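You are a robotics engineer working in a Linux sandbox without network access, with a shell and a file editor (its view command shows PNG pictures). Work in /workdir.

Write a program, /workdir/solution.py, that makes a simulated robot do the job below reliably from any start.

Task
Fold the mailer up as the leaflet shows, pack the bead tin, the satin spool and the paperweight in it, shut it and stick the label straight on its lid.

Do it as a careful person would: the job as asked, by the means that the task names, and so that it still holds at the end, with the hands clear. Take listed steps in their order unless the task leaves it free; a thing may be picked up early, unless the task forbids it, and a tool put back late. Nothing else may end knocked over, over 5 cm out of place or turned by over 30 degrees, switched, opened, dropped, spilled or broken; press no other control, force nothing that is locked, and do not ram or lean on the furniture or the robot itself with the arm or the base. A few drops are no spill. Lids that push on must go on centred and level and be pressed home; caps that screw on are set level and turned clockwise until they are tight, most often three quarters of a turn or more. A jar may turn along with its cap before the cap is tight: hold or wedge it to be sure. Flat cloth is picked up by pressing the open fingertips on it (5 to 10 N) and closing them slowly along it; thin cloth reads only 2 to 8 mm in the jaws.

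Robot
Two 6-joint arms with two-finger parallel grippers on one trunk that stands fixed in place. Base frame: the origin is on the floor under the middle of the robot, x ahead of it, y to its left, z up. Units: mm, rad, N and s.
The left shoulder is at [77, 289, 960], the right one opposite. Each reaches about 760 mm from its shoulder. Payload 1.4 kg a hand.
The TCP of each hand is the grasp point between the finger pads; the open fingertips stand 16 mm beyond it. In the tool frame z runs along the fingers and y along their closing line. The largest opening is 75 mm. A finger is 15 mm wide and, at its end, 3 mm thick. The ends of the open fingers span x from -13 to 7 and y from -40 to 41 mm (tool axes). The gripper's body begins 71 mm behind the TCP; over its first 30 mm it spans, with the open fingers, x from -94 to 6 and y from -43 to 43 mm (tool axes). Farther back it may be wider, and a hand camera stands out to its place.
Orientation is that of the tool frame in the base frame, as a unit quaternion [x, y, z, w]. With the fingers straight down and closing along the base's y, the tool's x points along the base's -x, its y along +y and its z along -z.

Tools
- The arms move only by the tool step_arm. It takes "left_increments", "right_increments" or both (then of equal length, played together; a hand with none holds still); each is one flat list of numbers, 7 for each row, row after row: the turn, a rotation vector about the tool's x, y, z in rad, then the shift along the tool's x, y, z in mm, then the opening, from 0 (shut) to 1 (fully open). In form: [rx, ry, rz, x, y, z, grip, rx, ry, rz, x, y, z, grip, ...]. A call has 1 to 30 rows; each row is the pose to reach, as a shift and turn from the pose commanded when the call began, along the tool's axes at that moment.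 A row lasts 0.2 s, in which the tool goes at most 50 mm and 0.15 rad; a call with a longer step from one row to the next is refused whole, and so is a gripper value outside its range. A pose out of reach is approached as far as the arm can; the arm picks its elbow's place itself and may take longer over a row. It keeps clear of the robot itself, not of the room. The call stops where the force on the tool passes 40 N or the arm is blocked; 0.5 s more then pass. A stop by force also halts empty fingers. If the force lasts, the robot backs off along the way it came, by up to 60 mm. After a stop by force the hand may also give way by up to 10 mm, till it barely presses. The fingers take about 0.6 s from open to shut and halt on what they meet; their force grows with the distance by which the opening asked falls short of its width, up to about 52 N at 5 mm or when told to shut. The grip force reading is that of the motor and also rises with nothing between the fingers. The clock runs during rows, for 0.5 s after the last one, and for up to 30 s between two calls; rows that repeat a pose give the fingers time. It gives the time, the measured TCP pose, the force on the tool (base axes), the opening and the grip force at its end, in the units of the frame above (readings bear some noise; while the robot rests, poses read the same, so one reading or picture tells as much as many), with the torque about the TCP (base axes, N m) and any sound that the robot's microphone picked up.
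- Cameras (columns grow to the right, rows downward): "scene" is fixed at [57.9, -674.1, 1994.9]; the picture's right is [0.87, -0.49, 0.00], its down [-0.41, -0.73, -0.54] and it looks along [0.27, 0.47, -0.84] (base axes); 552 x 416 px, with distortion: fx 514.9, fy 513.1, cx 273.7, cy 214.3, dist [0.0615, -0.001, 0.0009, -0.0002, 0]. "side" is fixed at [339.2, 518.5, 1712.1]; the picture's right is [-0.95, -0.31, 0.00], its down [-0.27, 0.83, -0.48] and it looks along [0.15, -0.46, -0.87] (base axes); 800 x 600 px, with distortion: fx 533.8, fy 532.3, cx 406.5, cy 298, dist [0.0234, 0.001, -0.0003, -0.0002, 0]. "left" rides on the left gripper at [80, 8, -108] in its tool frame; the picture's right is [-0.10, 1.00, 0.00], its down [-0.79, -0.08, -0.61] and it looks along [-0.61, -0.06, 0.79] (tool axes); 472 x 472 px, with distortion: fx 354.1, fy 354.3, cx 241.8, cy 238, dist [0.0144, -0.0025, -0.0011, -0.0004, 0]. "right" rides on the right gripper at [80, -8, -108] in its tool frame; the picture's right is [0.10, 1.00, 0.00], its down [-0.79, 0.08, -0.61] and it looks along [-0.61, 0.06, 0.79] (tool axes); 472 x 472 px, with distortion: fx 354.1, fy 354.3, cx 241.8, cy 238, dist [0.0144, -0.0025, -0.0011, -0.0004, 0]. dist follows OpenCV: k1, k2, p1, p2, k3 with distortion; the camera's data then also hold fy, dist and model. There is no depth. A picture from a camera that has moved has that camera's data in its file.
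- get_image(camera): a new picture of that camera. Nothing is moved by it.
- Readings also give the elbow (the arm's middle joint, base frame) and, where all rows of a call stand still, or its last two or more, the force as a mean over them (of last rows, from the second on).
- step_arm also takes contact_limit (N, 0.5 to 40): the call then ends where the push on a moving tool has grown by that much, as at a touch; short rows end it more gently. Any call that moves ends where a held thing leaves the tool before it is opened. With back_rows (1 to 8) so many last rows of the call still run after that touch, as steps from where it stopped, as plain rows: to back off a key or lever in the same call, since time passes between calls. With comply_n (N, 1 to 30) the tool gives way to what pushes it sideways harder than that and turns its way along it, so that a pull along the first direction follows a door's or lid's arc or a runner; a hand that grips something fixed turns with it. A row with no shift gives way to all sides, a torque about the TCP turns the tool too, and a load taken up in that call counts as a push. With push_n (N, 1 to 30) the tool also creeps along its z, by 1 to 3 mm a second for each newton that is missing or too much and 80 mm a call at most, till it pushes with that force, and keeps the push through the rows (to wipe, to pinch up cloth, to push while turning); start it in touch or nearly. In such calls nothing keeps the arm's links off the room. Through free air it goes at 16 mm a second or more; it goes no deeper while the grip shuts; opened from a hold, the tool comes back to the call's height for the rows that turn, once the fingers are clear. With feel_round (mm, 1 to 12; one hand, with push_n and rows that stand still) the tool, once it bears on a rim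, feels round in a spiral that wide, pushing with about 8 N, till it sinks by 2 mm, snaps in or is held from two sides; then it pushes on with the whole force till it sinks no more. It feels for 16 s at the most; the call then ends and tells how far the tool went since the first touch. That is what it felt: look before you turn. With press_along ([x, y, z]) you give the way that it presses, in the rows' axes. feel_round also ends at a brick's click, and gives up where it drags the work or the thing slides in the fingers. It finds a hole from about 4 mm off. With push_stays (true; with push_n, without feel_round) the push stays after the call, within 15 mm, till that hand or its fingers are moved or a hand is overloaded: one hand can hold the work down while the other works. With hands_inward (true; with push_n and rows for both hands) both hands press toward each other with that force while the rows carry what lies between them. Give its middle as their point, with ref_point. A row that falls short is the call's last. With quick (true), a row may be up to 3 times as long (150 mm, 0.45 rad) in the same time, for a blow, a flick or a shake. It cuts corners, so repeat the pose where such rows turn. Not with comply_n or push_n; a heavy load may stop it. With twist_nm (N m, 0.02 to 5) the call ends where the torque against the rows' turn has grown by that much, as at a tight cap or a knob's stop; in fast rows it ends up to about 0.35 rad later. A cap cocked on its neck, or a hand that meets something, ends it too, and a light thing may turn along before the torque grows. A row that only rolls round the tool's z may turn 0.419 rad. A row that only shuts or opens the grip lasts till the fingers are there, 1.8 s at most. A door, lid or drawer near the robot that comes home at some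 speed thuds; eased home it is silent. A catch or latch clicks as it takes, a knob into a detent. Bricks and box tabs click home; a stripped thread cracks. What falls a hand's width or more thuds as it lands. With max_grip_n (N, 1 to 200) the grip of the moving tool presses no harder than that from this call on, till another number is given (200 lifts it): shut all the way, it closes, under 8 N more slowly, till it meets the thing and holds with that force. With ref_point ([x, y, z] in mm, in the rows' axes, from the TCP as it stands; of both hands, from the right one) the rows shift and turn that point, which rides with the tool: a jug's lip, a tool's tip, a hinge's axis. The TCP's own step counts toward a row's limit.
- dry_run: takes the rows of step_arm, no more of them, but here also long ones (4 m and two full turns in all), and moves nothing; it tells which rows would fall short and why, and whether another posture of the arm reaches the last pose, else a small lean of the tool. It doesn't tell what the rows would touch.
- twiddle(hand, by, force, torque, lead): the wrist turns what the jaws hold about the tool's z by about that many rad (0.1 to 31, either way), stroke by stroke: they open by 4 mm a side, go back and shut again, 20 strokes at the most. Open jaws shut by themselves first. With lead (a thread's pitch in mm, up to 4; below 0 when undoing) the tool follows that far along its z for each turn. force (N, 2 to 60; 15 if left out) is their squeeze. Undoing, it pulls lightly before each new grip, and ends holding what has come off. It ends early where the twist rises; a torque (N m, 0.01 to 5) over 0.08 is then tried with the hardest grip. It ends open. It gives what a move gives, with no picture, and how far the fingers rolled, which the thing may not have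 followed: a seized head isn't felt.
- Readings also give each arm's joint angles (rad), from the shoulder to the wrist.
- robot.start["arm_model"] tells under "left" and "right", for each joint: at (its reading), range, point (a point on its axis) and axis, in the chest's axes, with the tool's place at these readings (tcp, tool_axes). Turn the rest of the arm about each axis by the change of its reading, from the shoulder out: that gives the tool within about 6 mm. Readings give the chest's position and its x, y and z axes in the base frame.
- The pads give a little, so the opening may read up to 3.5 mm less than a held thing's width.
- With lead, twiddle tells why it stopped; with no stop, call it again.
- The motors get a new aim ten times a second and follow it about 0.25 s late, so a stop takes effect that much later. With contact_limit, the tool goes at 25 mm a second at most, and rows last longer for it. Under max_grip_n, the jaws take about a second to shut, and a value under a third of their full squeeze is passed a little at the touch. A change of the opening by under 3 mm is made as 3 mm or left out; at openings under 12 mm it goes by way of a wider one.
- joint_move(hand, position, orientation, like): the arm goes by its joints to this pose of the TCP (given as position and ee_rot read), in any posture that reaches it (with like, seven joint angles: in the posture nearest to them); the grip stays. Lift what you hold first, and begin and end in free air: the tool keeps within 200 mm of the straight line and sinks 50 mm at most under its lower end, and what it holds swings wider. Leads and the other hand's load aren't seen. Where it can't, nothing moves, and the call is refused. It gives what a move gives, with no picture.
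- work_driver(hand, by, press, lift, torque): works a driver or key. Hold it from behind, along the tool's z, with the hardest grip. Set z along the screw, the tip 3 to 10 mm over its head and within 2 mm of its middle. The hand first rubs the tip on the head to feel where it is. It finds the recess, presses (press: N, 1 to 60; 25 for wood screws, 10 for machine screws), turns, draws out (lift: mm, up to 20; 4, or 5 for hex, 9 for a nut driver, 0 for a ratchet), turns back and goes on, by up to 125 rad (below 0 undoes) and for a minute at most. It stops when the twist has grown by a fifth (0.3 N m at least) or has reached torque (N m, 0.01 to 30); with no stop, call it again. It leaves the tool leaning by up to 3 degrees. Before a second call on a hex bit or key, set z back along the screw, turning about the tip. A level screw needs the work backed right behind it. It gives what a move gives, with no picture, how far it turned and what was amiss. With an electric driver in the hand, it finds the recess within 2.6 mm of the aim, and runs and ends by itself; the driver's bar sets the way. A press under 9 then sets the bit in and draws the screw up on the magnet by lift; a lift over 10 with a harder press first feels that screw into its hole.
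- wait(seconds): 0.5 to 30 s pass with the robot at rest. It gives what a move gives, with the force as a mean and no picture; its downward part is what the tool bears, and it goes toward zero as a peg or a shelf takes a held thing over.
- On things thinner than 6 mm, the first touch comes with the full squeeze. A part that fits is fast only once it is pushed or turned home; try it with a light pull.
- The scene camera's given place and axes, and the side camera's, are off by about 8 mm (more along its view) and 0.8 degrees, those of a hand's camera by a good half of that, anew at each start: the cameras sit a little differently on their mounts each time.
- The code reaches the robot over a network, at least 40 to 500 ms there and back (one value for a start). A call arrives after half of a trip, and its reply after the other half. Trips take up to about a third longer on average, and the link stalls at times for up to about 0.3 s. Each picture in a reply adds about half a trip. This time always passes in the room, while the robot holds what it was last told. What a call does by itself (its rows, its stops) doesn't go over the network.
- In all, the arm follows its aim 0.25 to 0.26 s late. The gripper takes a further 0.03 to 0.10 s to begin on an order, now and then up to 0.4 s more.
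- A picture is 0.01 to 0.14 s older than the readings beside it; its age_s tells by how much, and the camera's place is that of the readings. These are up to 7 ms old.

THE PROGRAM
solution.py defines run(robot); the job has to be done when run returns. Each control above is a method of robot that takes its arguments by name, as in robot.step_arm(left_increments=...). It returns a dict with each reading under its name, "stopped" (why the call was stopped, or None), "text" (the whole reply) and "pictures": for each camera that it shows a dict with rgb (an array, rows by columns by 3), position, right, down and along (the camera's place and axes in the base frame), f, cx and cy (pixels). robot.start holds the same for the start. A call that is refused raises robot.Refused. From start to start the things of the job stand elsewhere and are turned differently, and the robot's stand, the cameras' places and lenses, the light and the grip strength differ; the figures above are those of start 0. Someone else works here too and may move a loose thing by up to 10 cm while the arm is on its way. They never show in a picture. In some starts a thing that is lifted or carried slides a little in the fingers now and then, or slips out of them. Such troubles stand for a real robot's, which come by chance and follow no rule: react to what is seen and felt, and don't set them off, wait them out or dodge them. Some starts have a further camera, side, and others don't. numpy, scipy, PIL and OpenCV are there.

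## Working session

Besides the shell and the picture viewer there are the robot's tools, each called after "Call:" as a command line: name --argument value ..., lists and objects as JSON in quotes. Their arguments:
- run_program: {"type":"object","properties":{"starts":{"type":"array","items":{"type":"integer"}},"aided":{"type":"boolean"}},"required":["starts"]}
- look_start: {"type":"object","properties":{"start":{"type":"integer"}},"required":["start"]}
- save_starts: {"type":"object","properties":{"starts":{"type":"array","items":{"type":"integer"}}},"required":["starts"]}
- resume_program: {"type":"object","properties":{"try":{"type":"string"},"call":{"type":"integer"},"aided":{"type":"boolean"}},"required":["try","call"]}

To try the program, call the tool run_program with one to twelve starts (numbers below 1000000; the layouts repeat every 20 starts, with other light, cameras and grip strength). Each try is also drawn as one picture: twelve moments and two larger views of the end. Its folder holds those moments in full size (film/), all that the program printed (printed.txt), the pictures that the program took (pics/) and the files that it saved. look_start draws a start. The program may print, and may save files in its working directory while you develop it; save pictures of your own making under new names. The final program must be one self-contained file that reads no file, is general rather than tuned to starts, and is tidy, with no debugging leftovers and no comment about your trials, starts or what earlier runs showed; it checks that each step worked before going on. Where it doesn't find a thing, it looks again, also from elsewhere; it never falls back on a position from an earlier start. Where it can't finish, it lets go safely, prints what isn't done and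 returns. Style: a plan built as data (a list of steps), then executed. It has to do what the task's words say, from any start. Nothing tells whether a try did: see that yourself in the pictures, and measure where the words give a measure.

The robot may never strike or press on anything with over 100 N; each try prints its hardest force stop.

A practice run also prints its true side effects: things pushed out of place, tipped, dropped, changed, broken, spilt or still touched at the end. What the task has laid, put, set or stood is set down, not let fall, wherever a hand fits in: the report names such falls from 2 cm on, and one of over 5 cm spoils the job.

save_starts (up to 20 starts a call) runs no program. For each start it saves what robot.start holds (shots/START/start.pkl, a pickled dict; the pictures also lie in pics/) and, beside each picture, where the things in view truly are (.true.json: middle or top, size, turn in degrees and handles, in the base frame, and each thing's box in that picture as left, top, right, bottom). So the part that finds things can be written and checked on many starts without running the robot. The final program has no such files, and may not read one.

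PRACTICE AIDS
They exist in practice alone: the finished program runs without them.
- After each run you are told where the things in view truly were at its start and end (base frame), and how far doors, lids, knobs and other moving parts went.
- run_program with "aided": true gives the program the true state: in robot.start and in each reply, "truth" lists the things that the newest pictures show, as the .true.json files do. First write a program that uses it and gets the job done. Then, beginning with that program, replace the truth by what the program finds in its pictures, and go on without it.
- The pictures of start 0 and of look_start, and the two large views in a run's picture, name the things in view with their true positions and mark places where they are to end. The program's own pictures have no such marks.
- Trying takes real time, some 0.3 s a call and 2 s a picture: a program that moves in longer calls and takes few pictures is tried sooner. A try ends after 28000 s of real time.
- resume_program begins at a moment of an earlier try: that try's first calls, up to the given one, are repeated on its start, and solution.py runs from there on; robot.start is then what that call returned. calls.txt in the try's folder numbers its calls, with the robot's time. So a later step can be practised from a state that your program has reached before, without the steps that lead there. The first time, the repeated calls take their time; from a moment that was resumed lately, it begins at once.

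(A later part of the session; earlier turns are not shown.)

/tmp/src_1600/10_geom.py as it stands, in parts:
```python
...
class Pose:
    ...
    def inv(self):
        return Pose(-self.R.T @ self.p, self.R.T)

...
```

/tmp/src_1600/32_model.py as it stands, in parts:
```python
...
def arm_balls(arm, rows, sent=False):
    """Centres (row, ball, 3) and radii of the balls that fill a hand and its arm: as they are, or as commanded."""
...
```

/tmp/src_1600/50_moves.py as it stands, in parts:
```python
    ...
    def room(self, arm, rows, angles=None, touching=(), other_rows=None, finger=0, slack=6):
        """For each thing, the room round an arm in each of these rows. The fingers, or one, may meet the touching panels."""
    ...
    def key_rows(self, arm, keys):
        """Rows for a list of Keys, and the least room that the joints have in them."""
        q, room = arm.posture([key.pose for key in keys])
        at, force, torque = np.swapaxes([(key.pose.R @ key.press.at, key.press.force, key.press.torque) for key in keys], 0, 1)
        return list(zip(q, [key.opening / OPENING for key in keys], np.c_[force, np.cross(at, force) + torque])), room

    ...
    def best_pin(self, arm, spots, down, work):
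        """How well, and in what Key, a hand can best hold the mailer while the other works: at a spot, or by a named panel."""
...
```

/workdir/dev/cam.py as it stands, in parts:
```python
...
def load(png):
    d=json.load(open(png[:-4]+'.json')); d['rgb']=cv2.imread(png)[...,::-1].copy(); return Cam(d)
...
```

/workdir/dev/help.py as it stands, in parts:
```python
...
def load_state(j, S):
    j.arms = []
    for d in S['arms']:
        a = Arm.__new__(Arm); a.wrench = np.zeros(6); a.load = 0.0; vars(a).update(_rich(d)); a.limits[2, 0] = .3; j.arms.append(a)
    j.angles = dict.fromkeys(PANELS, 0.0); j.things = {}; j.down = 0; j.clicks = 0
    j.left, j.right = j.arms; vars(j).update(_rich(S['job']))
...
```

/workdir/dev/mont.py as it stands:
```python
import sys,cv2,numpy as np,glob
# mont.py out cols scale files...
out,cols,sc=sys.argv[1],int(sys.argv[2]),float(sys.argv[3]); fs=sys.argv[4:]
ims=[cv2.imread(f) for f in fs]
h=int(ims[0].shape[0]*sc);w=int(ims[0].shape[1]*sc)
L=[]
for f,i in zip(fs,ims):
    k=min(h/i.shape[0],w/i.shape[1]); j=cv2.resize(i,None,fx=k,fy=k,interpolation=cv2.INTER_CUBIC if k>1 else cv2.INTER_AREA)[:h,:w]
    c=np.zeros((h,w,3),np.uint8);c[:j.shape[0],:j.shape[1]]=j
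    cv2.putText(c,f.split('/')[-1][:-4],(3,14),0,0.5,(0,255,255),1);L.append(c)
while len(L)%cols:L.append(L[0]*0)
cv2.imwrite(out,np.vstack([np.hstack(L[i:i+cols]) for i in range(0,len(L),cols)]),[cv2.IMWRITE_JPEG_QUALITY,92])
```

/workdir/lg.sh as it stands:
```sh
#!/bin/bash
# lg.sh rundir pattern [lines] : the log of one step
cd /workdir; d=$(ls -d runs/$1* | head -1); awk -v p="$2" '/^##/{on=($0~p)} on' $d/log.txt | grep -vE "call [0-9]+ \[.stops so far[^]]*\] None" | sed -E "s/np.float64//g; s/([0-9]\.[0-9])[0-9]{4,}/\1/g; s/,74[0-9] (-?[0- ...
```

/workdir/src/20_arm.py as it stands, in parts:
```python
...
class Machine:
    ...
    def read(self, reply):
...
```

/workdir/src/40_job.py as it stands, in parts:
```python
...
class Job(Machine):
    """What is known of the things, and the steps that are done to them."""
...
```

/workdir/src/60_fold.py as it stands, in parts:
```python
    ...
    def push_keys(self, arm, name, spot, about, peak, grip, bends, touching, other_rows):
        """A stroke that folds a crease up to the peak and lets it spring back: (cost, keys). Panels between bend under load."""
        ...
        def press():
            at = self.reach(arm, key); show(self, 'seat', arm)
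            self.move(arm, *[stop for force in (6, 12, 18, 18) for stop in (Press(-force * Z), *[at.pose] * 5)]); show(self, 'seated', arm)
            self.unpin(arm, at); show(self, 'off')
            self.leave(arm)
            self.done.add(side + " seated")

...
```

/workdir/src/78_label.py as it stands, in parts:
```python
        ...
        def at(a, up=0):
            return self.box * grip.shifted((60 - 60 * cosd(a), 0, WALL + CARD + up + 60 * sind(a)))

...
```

```bash
cd /workdir && grep -E "feeder|solid label" runs/102_start83/log.txt | cut -c1-200; for s in 72 73 74 75 76 77 78 79 80 81 82; do echo "$s $(grep -E "solid label" runs/102_start$s/log.txt | head -1| cut -c1-120)"; done; W=200 ./lg.sh 102_start79 'fold the tuck' 30 | grep -E "pin" | tail -3; for s in 73 75 76 78 80; do echo == $s; W=170 X='^ (look|lag|slide|push|best|shift|option|pin|off aim)|pinched|dragged' ./lg.sh 102_start$s 'fold the tuck' 12 | tail -n +2; done; cat src/34_find.py
```

```text
  feeder 0.35 [292.  558.  777.5]
  solid label 0.41 [284.  684.6 815. ] -0.6 ('err', array([-124.6,  217. ]), np.float64(23.4))
72   solid label 0.97 [349.7 409.2 815. ] 10.9 ('err', array([ 1.7, -0.4]), np.float64(-0.1))
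73   solid label 0.95 [479.3 471.1 815. ] -28.3 ('err', array([-2.7,  1.1]), np.float64(0.7))
74   solid label 0.97 [380.5 417.1 815. ] -17.2 ('err', array([ 1.5, -0.9]), np.float64(-0.2))
75   solid label 1.0 [411.5 316.5 815. ] 4.9 ('err', array([-0.5, -0.5]), np.float64(-0.1))
76   solid label 0.99 [353.7 315.5 815. ] 23.7 ('err', array([-1.3, -0.5]), np.float64(0.7))
77   solid label 0.95 [338.2 391.6 815. ] 34.5 ('err', array([-1. ,  0.2]), np.float64(-0.5))
78   solid label 0.97 [388.7 399.8 815. ] -22.8 ('err', array([0.5, 0.4]), np.float64(0.2))
79   solid label 0.69 [283.1 532.2 815. ] -6.4 ('err', array([1.2, 0.2]), np.float64(-0.4))
80   solid label 0.97 [433.8 373.3 815. ] -3.8 ('err', array([-2.5, -0.1]), np.float64(0.2))
81   solid label 0.83 [270.9 417.3 815. ] -7.2 ('err', array([ 3.2, -2.5]), np.float64(-0.2))
82   solid label 0.97 [329.9 502.7 815. ] 3.4 ('err', array([-2. , -0.5]), np.float64(0.4))
 pin left [57.6 61.2 136.4] 30 [0. -0.8 0.6] [-0. -0.6 -0.8] twist 0.0 (3, 'tuck')
 pin right [57.6 -58.7 131.2] 30 [-0. -0.5 -0.8] [-0. 0.8 -0.5] twist 0.0 (-1, 'tuck')
 pin right [57.6 -58.7 131.2] 30 [-0. -0.5 -0.8] [-0. 0.8 -0.5] twist 0.0 (-1, 'tuck')
== 73
 state fw=89 bw=88 Lfe=90 Lbe=90 Low=90 Lwt=90 Liw=90 Rfe=90 Rbe=90 Row=90 Rwt=90 Riw=90
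816 pin l at[57.7 62.5 136.9] err[1. 1.2 0.5] felt[0.1 -0.6 -3.5] op2.2 | M347,50 0 
818 [1] r at[49.6 -25.7 209.2] err[1.4 -0.9 -2.4] felt[-0.8 -0.3 1. ] op24.2 | M347,49 0 tuckflap=2.1
821 [46] r at[12.4 -24. 198.9] err[9.8 0. 2.6] felt[-4.9 -0.3 -2.7] op24.5 | M344,51 -2 bw=89.7 Llidwg=1.4 lid=0.8 tuckflap=42.0
823 [91] r at[-2. -24.7 166.9] err[6.2 1.5 -0.2] felt[-1.5 -0.5 -3.5] op24.2 | M344,51 -2 tuckflap=94.1
826 [158] r at[19.3 -31.7 137. ] err[1.2 -3.1 13.7] felt[5.6 1.8 -6.5] op23.8 | M348,49,747 0 t6 Llidwg=-0.4 lid=6.7 tuckflap=139.8
827 [158] r at[22.8 -31.6 135.5] err[1.6 -4.7 20.3] felt[6.8 2.5 -9.1] op23.8 | M348,48,750 0 t9 lid=10.8
828 [158] r at[24.4 -31.5 134.7] err[1.4 -5.5 23.8] felt[7.6 3.1 -10.6] op23.8 | M348,48,751 1 t11 lid=12.5
829 [158] r at[26.2 -31.5 134.5] err[1.2 -5.5 24.3] felt[7.7 3.2 -10.8] op23.8 | M348,48,753 1 t12 Llidwg=-1.4 lid=14.1
831 off | M346,48,742 1 t1 lid=-0.4 tuckflap=84.1
 state fw=89 bw=88 tuck=83 Lfe=90 Lbe=90 Low=90 Lwt=90 Liw=90 Rfe=90 Rbe=90 Row=90 Rwt=90 Riw=90
== 75
 state fw=89 bw=88 Lfe=90 Lbe=90 Low=90 Lwt=90 Liw=90 Rfe=90 Rbe=90 Row=90 Rwt=90 Riw=90
809 pin l at[56.9 60.5 136.6] err[0.2 0.6 -1.1] felt[-0.3 0.2 -2.9] op2.3 | M377,48 0 
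811 [1] r at[49.3 -25.6 209.6] err[1.1 -0.9 -2.1] felt[-0.1 0.2 -0. ] op23.8 | M377,47 0 
814 [46] r at[13.7 -24.1 200.2] err[10.5 0. 3.8] felt[-4.9 -0.2 -3.3] op24.1 | M376,49 -1 tuckflap=38.4
816 [91] r at[-1.7 -24. 169.5] err[7. 1.2 2.9] felt[-1.1 -0. -4.5] op23.9 | M376,48 -1 tuckflap=88.7
819 [158] r at[20.8 -27. 132.8] err[4.3 -2. 9.9] felt[4.3 1.2 -4.9] op23.6 | M378,47,743 0 t1 lid=1.6 Llidwg=-0.1 tuckflap=149.0
820 [158] r at[21.7 -26.9 132.3] err[2.8 -3.5 14.5] felt[5.1 1.8 -6.5] op23.4 | M378,47,743 0 t2 
821 [158] r at[22.9 -27. 131.7] err[2.3 -5.1 18.6] felt[5.7 2.4 -7.5] op23.4 | M378,47,744 0 t3 lid=3.9
822 [158] r at[23.9 -26.8 131.2] err[1.3 -5.6 19.7] felt[6.3 2.7 -9. ] op23.4 | M379,47,745 0 t4 lid=5.2
824 off | M379,47 1 lid=-0.4 tuckflap=89.7
 state fw=89 bw=88 tuck=88 Lfe=90 Lbe=90 Low=90 Lwt=90 Liw=90 Rfe=90 Rbe=90 Row=90 Rwt=90 Riw=90
== 76
 state fw=89 bw=89 Lfe=90 Lbe=90 Low=90 Lwt=90 Liw=90 Rfe=90 Rbe=90 Row=90 Rwt=90 Riw=90
1046 pin l at[57.4 61.9 136.4] err[1.5 0.6 -0. ] felt[-0.5 0.1 -3. ] op2.1 | M353,41 0 Llidwg=-0.1
1048 [2] r at[48.6 -25.7 209.6] err[1.6 -1. -2.1] felt[-0.5 0.1 0. ] op23.7 | M353,41 0 tuckflap=2.5
1051 [46] r at[12.2 -24.7 199.3] err[6.8 -1.3 2.2] felt[-4.2 -0.2 -2.8] op24.0 | M351,42 -2 Llidwg=1.3 lid=1.3 tuckflap=40.9
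1053 [91] r at[-3.1 -25.7 165.7] err[2.5 -1. -2.4] felt[-1. -0.3 -3. ] op23.7 | M351,42 -2 tuckflap=93.3
1056 [158] r at[17.9 -32.4 135.3] err[-2.6 -7.4 7.9] felt[6.1 2.2 -6.1] op23.4 | M354,40,746 0 t4 Llidwg=-0.6 lid=5.9 tuckflap=139.0
1057 [158] r at[21.6 -32.4 133.7] err[-2.5 -9.6 13.2] felt[6.9 2.9 -8. ] op23.4 | M355,39,748 1 t7 lid=9.2 tuckflap=139.9
1058 [158] r at[23.3 -32.6 132.7] err[-1.7 -12. 18. ] felt[7.6 3.6 -9.4] op23.4 | M355,39,749 1 t8 lid=10.9
1059 [158] r at[24.2 -32.2 132.4] err[-1.7 -11.7 20.1] felt[7.9 3.9 -10.1] op23.4 | M355,39,750 1 t10 Llidwg=-1.5 lid=11.9
1061 off | M354,40 1 lid=-0.1 tuckflap=84.3
 state fw=89 bw=89 tuck=84 Lfe=90 Lbe=90 Low=90 Lwt=90 Liw=90 Rfe=90 Rbe=90 Row=90 Rwt=90 Riw=90
== 78
 state fw=89 bw=88 Lfe=90 Lbe=90 Low=90 Lwt=90 Liw=90 Rfe=90 Rbe=90 Row=90 Rwt=90 Riw=90
750 pin l at[56.9 63.6 135.4] err[-0.3 2.4 -1. ] felt[0. -0.9 -3.5] op2.3 | M357,35 -1 
752 [1] r at[46.2 -25.5 211.8] err[-0.4 -0.5 -2.2] felt[-0.2 0.1 0.1] op24.1 | M357,35 -1 tuckflap=0.9
755 [46] r at[13.9 -24.1 202.6] err[9.6 0.3 4.1] felt[-4.5 -0. -3.8] op24.3 | M355,36 -3 lid=0.5 Llidwg=1.5 tuckflap=40.0
757 [91] r at[-1.2 -23.8 171.6] err[5.7 2. 0.9] felt[-1.1 -0.5 -4. ] op24.1 | M355,36 -3 tuckflap=91.5
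760 [158] r at[20.9 -33. 133.2] err[5. -2.5 9.8] felt[4.4 1.1 -4.6] op23.8 | M357,35,744 -1 t3 lid=3.2 Llidwg=0.1 tuckflap=148.5
761 [158] r at[22.6 -33.1 133. ] err[4.4 -5.2 15. ] felt[5.7 2.1 -7.3] op23.6 | M358,34,745 -1 t3 lid=4.3
762 [158] r at[25.5 -32.7 132. ] err[6.1 -7.4 19. ] felt[6.2 2.9 -9. ] op23.8 | M358,34,747 -1 t6 lid=7.6 Llidwg=-0.8
764 off | M358,34 0 lid=-0.9 tuckflap=88.9
 state fw=89 bw=88 tuck=88 Lfe=90 Lbe=90 Low=90 Lwt=90 Liw=90 Rfe=90 Rbe=90 Row=90 Rwt=90 Riw=90
== 80
 state fw=88 bw=88 Lfe=90 Lbe=90 Low=90 Lwt=90 Liw=90 Rfe=90 Rbe=90 Row=90 Rwt=90 Riw=90
812 pin l at[57.2 61.6 136.8] err[1. 0.4 0.4] felt[-0. 0.1 -2.9] op2.2 | M359,44 1 lid=-0.4
814 [1] r at[46.2 -25.7 211.9] err[1.6 -0.7 -2.2] felt[-0.5 -0. 0.2] op23.7 | M359,44 1 tuckflap=1.3
817 [46] r at[11.2 -24.6 200.5] err[9.3 0.3 1.7] felt[-4.5 -0.3 -3. ] op23.8 | M357,45 -1 Llidwg=1.3 lid=1.1 tuckflap=44.7
819 [91] r at[-1.5 -23.7 170.4] err[8.3 2.5 -0.5] felt[-1.7 -0.9 -2.5] op23.8 | M357,45 -1 tuckflap=93.1
822 [158] r at[17.6 -33.1 137.8] err[3.8 -2.1 16.3] felt[6.3 2. -8.1] op23.4 | M359,44,747 0 t6 Llidwg=0.4 lid=8.2 tuckflap=134.5
823 [158] r at[21.6 -31.9 135.2] err[3.8 -3.6 22.5] felt[7.3 3. -10.5] op23.4 | M360,43,752 1 t12 lid=14.7
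824 [158] r at[23.8 -31.9 134.9] err[2.6 -4.6 23.8] felt[7.7 3.2 -11.2] op23.4 | M360,43,755 2 t14 Llidwg=-1.1 lid=16.6
825 [158] r at[25.5 -31.8 134.3] err[2.2 -5.1 23.9] felt[8. 3.5 -11.6] op23.4 | M360,42,756 2 t16 lid=18.1
827 off | M356,43,747 1 t6 lid=5.7 tuckflap=80.5
 state fw=89 bw=90 lid=3 tuck=82 Lfe=90 Lbe=90 Low=90 Lwt=90 Liw=90 Rfe=90 Rbe=90 Row=90 Rwt=90 Riw=90


# ---------------------------------------------------------------- finding things

BOARD, ITEM, FEEDER = 9.0, 18.0, 75.0       # heights
ROUND = [(cosd(a), sind(a)) for a in range(0, 360, 15)]
ROUND_ABOUT = 90 * np.array([(0, 0, 0), -Y, X, -X, Y])
ITEMS = {"satin spool": 25 * np.array(ROUND), "bead tin": 24 * np.array(ROUND), "paperweight": 24 * np.array([(1, 1), (1, -1), (-1, -1), (-1, 1)])}
LABEL = np.array([(45, 30), (45, -30), (-45, -30), (-45, 30)])
# How like each thing a pixel is, from -1 to 1 once clipped, by how much redder, bluer and lighter it is than the table.
LOOKS = {"mailer": lambda red, blue, light: (red + blue - 0.26) / 0.12,
         "table": lambda red, blue, light: (light + 0.5) / 0.2,
         "leaflet": lambda red, blue, light: np.minimum(blue - 0.1, 0.1 - red) / 0.06,
         "feeder": lambda red, blue, light: np.minimum(-light - 0.7, blue) / 0.2,
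         "label": lambda red, blue, light: np.minimum((light + 0.45) / 0.2, (blue - 0.1) / 0.05),
         "bead tin": lambda red, blue, light: (-red - 0.42) / 0.2,
         "satin spool": lambda red, blue, light: (-blue - 0.36) / 0.2,
         "paperweight": lambda red, blue, light: (blue - 0.54) / 0.15}


def likeness(camera, name):
    return np.clip(LOOKS[name](*camera.tint.transpose(2, 0, 1)), -1, 1)


def hide_robot(camera, arms):
    """Mark where the arms stand in a picture."""
    camera.free = np.ones_like(camera.lit)
    for arm in arms:
        pose = arm.pose
        body = [(x, y, z) for x in (-94, 8) for y in (-62, 62) for z in (-84, -100)]
        own = np.linalg.norm((pose * arm.true_mount()).p - camera.pose.p) < 30
        for part in [finger_edges(arm.opening, side)[0] for side in (-1, 1)] + [body] if own else []:
            hull = cv2.convexHull(np.int32(camera.project(pose(part))))
            cv2.fillPoly(camera.free, [hull], 0)
            cv2.polylines(camera.free, [hull], True, 0, 14)
        centres, radii = arm_balls(arm, [(arm.q, arm.grip)])
        for centre, radius in zip(camera.pose.inv()(centres[0]), radii + 14) if not own else []:
            if centre[2] > 100:
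                cv2.circle(camera.free, camera.pixels(centre).astype(int).tolist(), int(camera.focal[0] * radius / centre[2]), 0, -1)
    camera.free[[0, -1]] = camera.free[:, [0, -1]] = 0


def spot(cameras, name, z, outline, yaws, rim, allowed):
    """Slide an outline over a map of what the pictures show at a height: (how well it fits at best, its pose there).
    Where no picture shows the table, a small thing counts as absent."""
    grid = level_grid(z)
    seen = np.array([camera.sample(camera.free, grid) for camera in cameras], np.float32)
    evidence = (seen * [camera.sample(likeness(camera, name), grid) for camera in cameras]).sum(axis=0)
    evidence = (evidence - 0.3 * (name not in ("mailer", "table", "leaflet"))) / (seen.sum(axis=0) + 0.3)
    half, best = int((np.linalg.norm(outline, axis=1).max() + rim) / CELL), (-np.inf,)
    for yaw in yaws:
        shape, corners = np.zeros((2 * half + 1,) * 2, np.float32), np.int32((outline @ turn(Z, yaw)[:2, :2].T / CELL + half)[:, ::-1].round())
        cv2.polylines(shape, [corners], False, -1, int(2 * rim / CELL))
        cv2.fillPoly(shape, [corners], 1)
        shape = np.where(shape > 0, 1 / np.sum(shape > 0), shape / np.sum(shape < 0)).astype(np.float32)
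        score = cv2.filter2D(evidence, -1, shape, borderType=cv2.BORDER_CONSTANT) / 2
        score[~allowed(grid)] = -1
        i, j = np.unravel_index(score.argmax(), score.shape)
        best = max(best, (score[i, j], *grid[i, j, :2], yaw))
    return best[0], flat(*best[1:], z)


def closed(outline):
    return np.vstack([outline, outline[:1]])


def fit_solid(camera, name, outline, height, pose):
    """Move an upright prism, given by its top, till its rim fits a picture: (the share of the rim that fits, its pose).
    Rounded edges may make it look smaller all round."""
    image, corners = likeness(camera, name), np.array([(x, y, z) for z in (0, -height) for x, y in outline])
    for reach in (16, 10, 6, 4):
        hull = corners[cv2.convexHull(np.float32(camera.project(pose(corners))), returnPoints=False)[:, 0]]
        sides = [(a, b) for a, b in zip(hull, np.roll(hull, -1, axis=0)) if np.linalg.norm(b - a) > 1]
        points, along = np.swapaxes([(a + (b - a) * t, unit(b - a)) for a, b in sides
                                     for t in np.linspace(0, 1, 3 + int(np.linalg.norm(b - a) / 4))[1:-1]], 0, 1)
        heights, pixels, normals = camera.steps(image, pose(points), along @ pose.R.T, (points + Z * height / 2) @ pose.R.T, reach)
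        fit = least_squares(lambda v: np.r_[((camera.project((pose * flat(*v[:3], 0))(points)) - pixels) * normals).sum(axis=1)[heights > 0.2] - v[3], v / 10],
                            np.zeros(4), loss="cauchy", f_scale=reach / 5)
        pose = pose * flat(*fit.x[:3], 0)
    return np.sum(np.abs(fit.fun[:-4]) < 2.5) / len(points), pose


def find_solid(camera, name, outline, height, near, yaws):
    """Where a picture shows a thing, within a hand's width of where it is thought to be."""
    rough = spot([camera], name, near.p[2], closed(outline), yaws, 12, lambda grid: np.linalg.norm(grid - near.p, axis=2) < 130)[1]
    share, pose = fit_solid(camera, name, outline, height, rough)
    LOG('  solid', name, round(share, 2), pose.p, round(pose.yaw, 1), solid_error(name, pose))
    if share < 0.4:
        raise Failed(f"the {name} is not to be seen where it should be")
    return pose
```

```bash
cd /workdir && export OMP_NUM_THREADS=1 OPENBLAS_NUM_THREADS=1 && cat dev/lay.py | head -40; grep -E "^  feeder" runs/102_start*/log.txt | cut -c10-80; ls runs/102_start83/pics | head -50 | tr '\n' ' '; awk '/^## fold the tuck/{on=1} on&&/look/{print; n++} n==2{exit}' runs/102_start73/log.txt; awk '/^## fold the tuck/{on=1} on&&/look/{print; n++} n==2{exit}' runs/102_start79/log.txt
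```

```text
# lay.py 'expr' 'angles' places layouts : cost of a way at the free places of each layout
import sys,pickle,os,glob,json
os.makedirs('/tmp/grid',exist_ok=True); src=''.join(open(f).read() for f in sorted(glob.glob('/workdir/src/[0-8]*.py')))+open('/workdir/dev/help.py').read()
os.chdir('/tmp/grid'); exec(compile(src,'lib.py','exec'))
LOGS=[]
def LOG(*a): LOGS.append(a)
j=Job.__new__(Job); load_state(j,pickle.load(open(glob.glob('/workdir/runs/087_start26/ck_5.pkl')[0],'rb'))); j.tries=Counter()
j.angles=dict.fromkeys(PANELS,0.0); names={nm(n):n for n in PANELS}
for w in sys.argv[2].split(): k,v=w.split('='); j.angles[names[k]]=float(v)
def detail(arm,cost,keys,touch):
    B=j.box.inv()
    for k in keys or []:
        P=B*k.pose; rows,jr=j.key_rows(arm,[k]); r=j.room(arm,rows,k.angles,touch,[])
        print([round(v) for v in (k.angles or {}).values()],P.p.round(),'z',P.R[:,2].round(1),'x',P.R[:,0].round(1),'at',k.press.at.round(),round(k.slant),round(jr[0],2),rows[0][0].round(1),[(round(g[0]),n) for g,n in sorted((tuple(g),n) for n,g in r.items())[:3]])
    return cost
places=eval(sys.argv[3])
for N in eval(sys.argv[4]):
    T={}
    for f in glob.glob(f'/workdir/shots/{N%20}/pics/*.true.json'):
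        for t in json.load(open(f))['things']: T[t['name']]=t
    m=T['mailer']; j.box=flat(*m['centre'][:2],m['yaw']+90); fe,b=LAYOUTS[N%20]
    j.edge=flat(j.box.p[0]-175,0,0); foot=flat(j.box.p[0]+300,j.box.p[1],0); j.items={}
    j.things={'leaflet':Slab(foot * Pose(R=turn(Y, -66)), [(-20, 260), (340, 260), (340, -260), (-20, -260)], -100, 4),'board':block(flat(*b),133,63,10),'feeder':block(flat(*fe),62,62,76)}
    if not os.environ.get('PACKED'):
        for n in ITEMS: j.note_item(n,flat(*T[n]['centre'][:2],T[n]['yaw']))
    j.items['label']=flat(*fe,815)*Pose((-39,0,0))
    home=flat(370,j.box.p[1]*.5+50,-25); row=[]
    for p in places:
        j.box=home; j.box=j.free_place(*p); LOGS.clear()
        for a in j.arms: a.aim=a.posture([j.rest_pose(a)])[0][0]
        c=eval(sys.argv[1]); c=c[0] if isinstance(c,tuple) else c
        row.append('%3.0f,%3.0f:%3.0f'%(*j.box.p[:2],min(c,99)))
        if os.environ.get('V'): print(*LOGS[-int(os.environ['V']):],sep='\n')
    print('%2d'%N,' | '.join(row),flush=True)
start72/log.txt:  feeder 0.43 [396.  382.  777.5]
start73/log.txt:  feeder 0.34 [500.  402.  777.5]
start74/log.txt:  feeder 0.48 [416.  374.  777.5]
start75/log.txt:  feeder 0.34 [452.  318.  777.5]
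start76/log.txt:  feeder 0.46 [404.  294.  777.5]
start77/log.txt:  feeder 0.38 [340.  454.  777.5]
start78/log.txt:  feeder 0.46 [412.  342.  777.5]
start79/log.txt:  feeder 0.39 [348.  518.  777.5]
start80/log.txt:  feeder 0.28 [476.  394.  777.5]
start81/log.txt:  feeder 0.35 [336.  406.  777.5]
start82/log.txt:  feeder 0.36 [372.  534.  777.5]
start83/log.txt:  feeder 0.35 [292.  558.  777.5]
000_left.json 000_left.png 000_right.json 000_right.png 000_scene.json 000_scene.png 000_side.json 000_side.png 002_scene.json 002_scene.png 003_side.json 003_side.png 008_left.json 008_left.png 013_left.json 013_left.png 018_left.json 018_left.png 022_left.json 022_left.png 026_left.json 026_left.png 030_left.json 030_left.png 034_left.json 034_left.png 039_left.json 039_left.png 043_left.json 043_left.png 048_left.json 048_left.png 054_right.json 054_right.png 058_right.json 058_right.png 062_right.json 062_right.png 067_right.json 067_right.png 070_right.json 070_right.png 074_right.json 074_right.png 078_right.json 078_right.png 081_right.json 081_right.png 085_right.json 085_right.png   look 36 call 811 box [364.8  41.2] 0 cpu 294 38:46
  look 37 call 841 box [363.7  40.2] 1 cpu 308 40:05
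  look 45 call 982 box [352.9  72. ] 0 cpu 358 46:53
  look 46 call 1010 box [359.7  74.7] -1 cpu 372 48:17
```

```bash
cd /workdir && export OMP_NUM_THREADS=1 OPENBLAS_NUM_THREADS=1 && ls runs/102_start83/pics | grep png | sed -n 24,36p | tr '\n' ' '; cd runs/102_start83/pics; python3 /workdir/dev/mont.py /tmp/a.png 3 0.8 002_scene.png 003_side.png $(ls *.png | awk -F_ '$1>=88 && $1<=100' | head -6)
cd /workdir; cat > /tmp/tk.py <<'P'
import sys,pickle,os,glob
os.makedirs('/tmp/grid',exist_ok=True); src=''.join(open(f).read() for f in sorted(glob.glob('/workdir/src/[0-8]*.py')))+open('/workdir/dev/help.py').read()
os.chdir('/tmp/grid'); exec(compile(src,'lib.py','exec'))
def LOG(*a): pass
j=Job.__new__(Job); load_state(j,pickle.load(open('/workdir/runs/102_start73/ck_36.pkl','rb')))
B=j.box.inv()
for y in (0,25,40,52):
  for grip in ((24,1),(24,-1),(0,0)):
    arm=j.right; a=(arm,'tuck',(267,-y),'tuck',158,grip,lambda a,l:{},['tuck'])
    c,keys=j.push_keys(*a,[])
    if not keys: continue
    s,pin=j.best_pin(j.left,'lid',3,keys); pr=j.key_rows(j.left,[pin])[0]
    c,keys=j.push_keys(*a,pr)
    if not keys: continue
    k=[k for k in keys if k.peak][0]; P=B*k.pose; rows=j.key_rows(arm,[k])[0]; r=j.room(arm,rows,k.angles,['tuck'],pr)
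    A,Bb=arm_balls(arm,rows),arm_balls(j.left,pr); D=cdist(A[0][0],Bb[0][0])-A[1][:,None]-Bb[1]; i,m=np.unravel_index(D.argmin(),D.shape)
    print(y,grip,round(c,1),round(s,1),P.p.round(),'z',P.R[:,2].round(2),'x',P.R[:,0].round(2),'at',k.press.at.round(),[(round(g[0]),n) for g,n in sorted((tuple(g),n) for n,g in r.items())[:3]],'balls',i,m,round(D.min()), (B*pin.pose).R[:,[0,2]].T.round(1).ravel())
P
python3 /tmp/tk.py
```

```text
081_right.png 085_right.png 089_right.png 094_left.png 095_right.png 096_scene.png 097_side.png 100_left.png 104_left.png 105_right.png 106_scene.png 107_side.png 130_left.png 0 (24, 1) 2.4 -1.1 [ 34. -11. 132.] z [ 0.8 -0.3 -0.4] x [-0.5 -0.2 -0.8] at [-6. 15.  0.] [(26, 'lid'), (36, 'other arm'), (39, 'stand')] balls 19 5 37 [ 0.  -0.7  0.7 -0.  -0.7 -0.7]
0 (24, -1) 0.4 -2.8 [ 24.   0. 126.] z [ 0.2  0.2 -1. ] x [ 0.  -1.  -0.2] at [  6. -15.  -0.] [(19, 'other arm'), (20, 'lid'), (37, 'tuck')] balls 50 44 19 [ 0.  -0.5  0.8 -0.  -0.8 -0.5]
0 (0, 0) 0.9 -2.4 [ 34.   0. 129.] z [ 0.3  0.5 -0.8] x [ 0.4 -0.8 -0.3] at [ 6. -3.  0.] [(24, 'lid'), (36, 'tuck'), (38, 'right lid wing')] balls 6 5 56 [ 0.  -0.7  0.7 -0.  -0.7 -0.7]
25 (24, 1) 1.9 -2.8 [ 36. -34. 136.] z [ 0.8 -0.3 -0.4] x [-0.5 -0.5 -0.7] at [-6. 15.  0.] [(26, 'lid'), (35, 'other arm'), (37, 'stand')] balls 32 23 37 [ 0.  -0.5  0.8 -0.  -0.8 -0.5]
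25 (24, -1) 0.6 -0.3 [ 24. -29. 125.] z [ 0.2  0.2 -1. ] x [ 0.4 -0.9 -0.1] at [  6. -15.  -0.] [(23, 'lid'), (26, 'other arm'), (36, 'right lid wing')] balls 50 44 26 [ 0.  -0.7  0.7 -0.  -0.7 -0.7]
25 (0, 0) 0.8 -0.3 [ 34. -25. 129.] z [ 0.2  0.2 -1. ] x [ 0.4 -0.9 -0.1] at [ 6. -3. -0.] [(20, 'other arm'), (23, 'lid'), (37, 'right lid wing')] balls 50 44 20 [ 0.  -0.7  0.7 -0.  -0.7 -0.7]
40 (24, 1) 1.6 -2.8 [ 36. -49. 136.] z [ 0.8 -0.3 -0.4] x [-0.5 -0.5 -0.7] at [-6. 15.  0.] [(26, 'lid'), (36, 'stand'), (39, 'right lid wing')] balls 32 17 45 [ 0.  -0.5  0.8 -0.  -0.8 -0.5]
40 (24, -1) 0.6 1.3 [ 24. -39. 125.] z [ 0.3  0.5 -0.8] x [ 0.1 -0.9 -0.5] at [  6. -15.  -0.] [(23, 'lid'), (27, 'right lid wing'), (32, 'tuck')] balls 30 44 67 [ 0.  -0.8  0.6 -0.  -0.6 -0.8]
40 (0, 0) 0.9 1.3 [ 34. -40. 129.] z [ 0.2  0.2 -1. ] x [ 0.7 -0.7  0. ] at [ 6. -3.  0.] [(22, 'other arm'), (23, 'lid'), (35, 'right lid wing')] balls 50 44 22 [ 0.  -0.8  0.6 -0.  -0.6 -0.8]
52 (24, 1) 1.0 1.3 [ 26. -56. 122.] z [ 0.5  0.3 -0.8] x [-0.4  0.9  0.1] at [-6. 15. -0.] [(22, 'right lid wing'), (22, 'lid'), (41, 'tuck')] balls 5 5 113 [ 0.  -0.8  0.6 -0.  -0.6 -0.8]
52 (24, -1) 0.4 1.3 [ 24. -51. 125.] z [ 0.3  0.5 -0.8] x [ 0.1 -0.9 -0.5] at [  6. -15.  -0.] [(23, 'lid'), (25, 'right lid wing'), (32, 'tuck')] balls 30 44 77 [ 0.  -0.8  0.6 -0.  -0.6 -0.8]
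52 (0, 0) 0.7 1.3 [ 35. -52. 128.] z [ 0.3  0.5 -0.8] x [ 0.1 -0.9 -0.5] at [ 6. -3. -0.] [(23, 'lid'), (25, 'right lid wing'), (31, 'tuck')] balls 30 44 75 [ 0.  -0.8  0.6 -0.  -0.6 -0.8]
```

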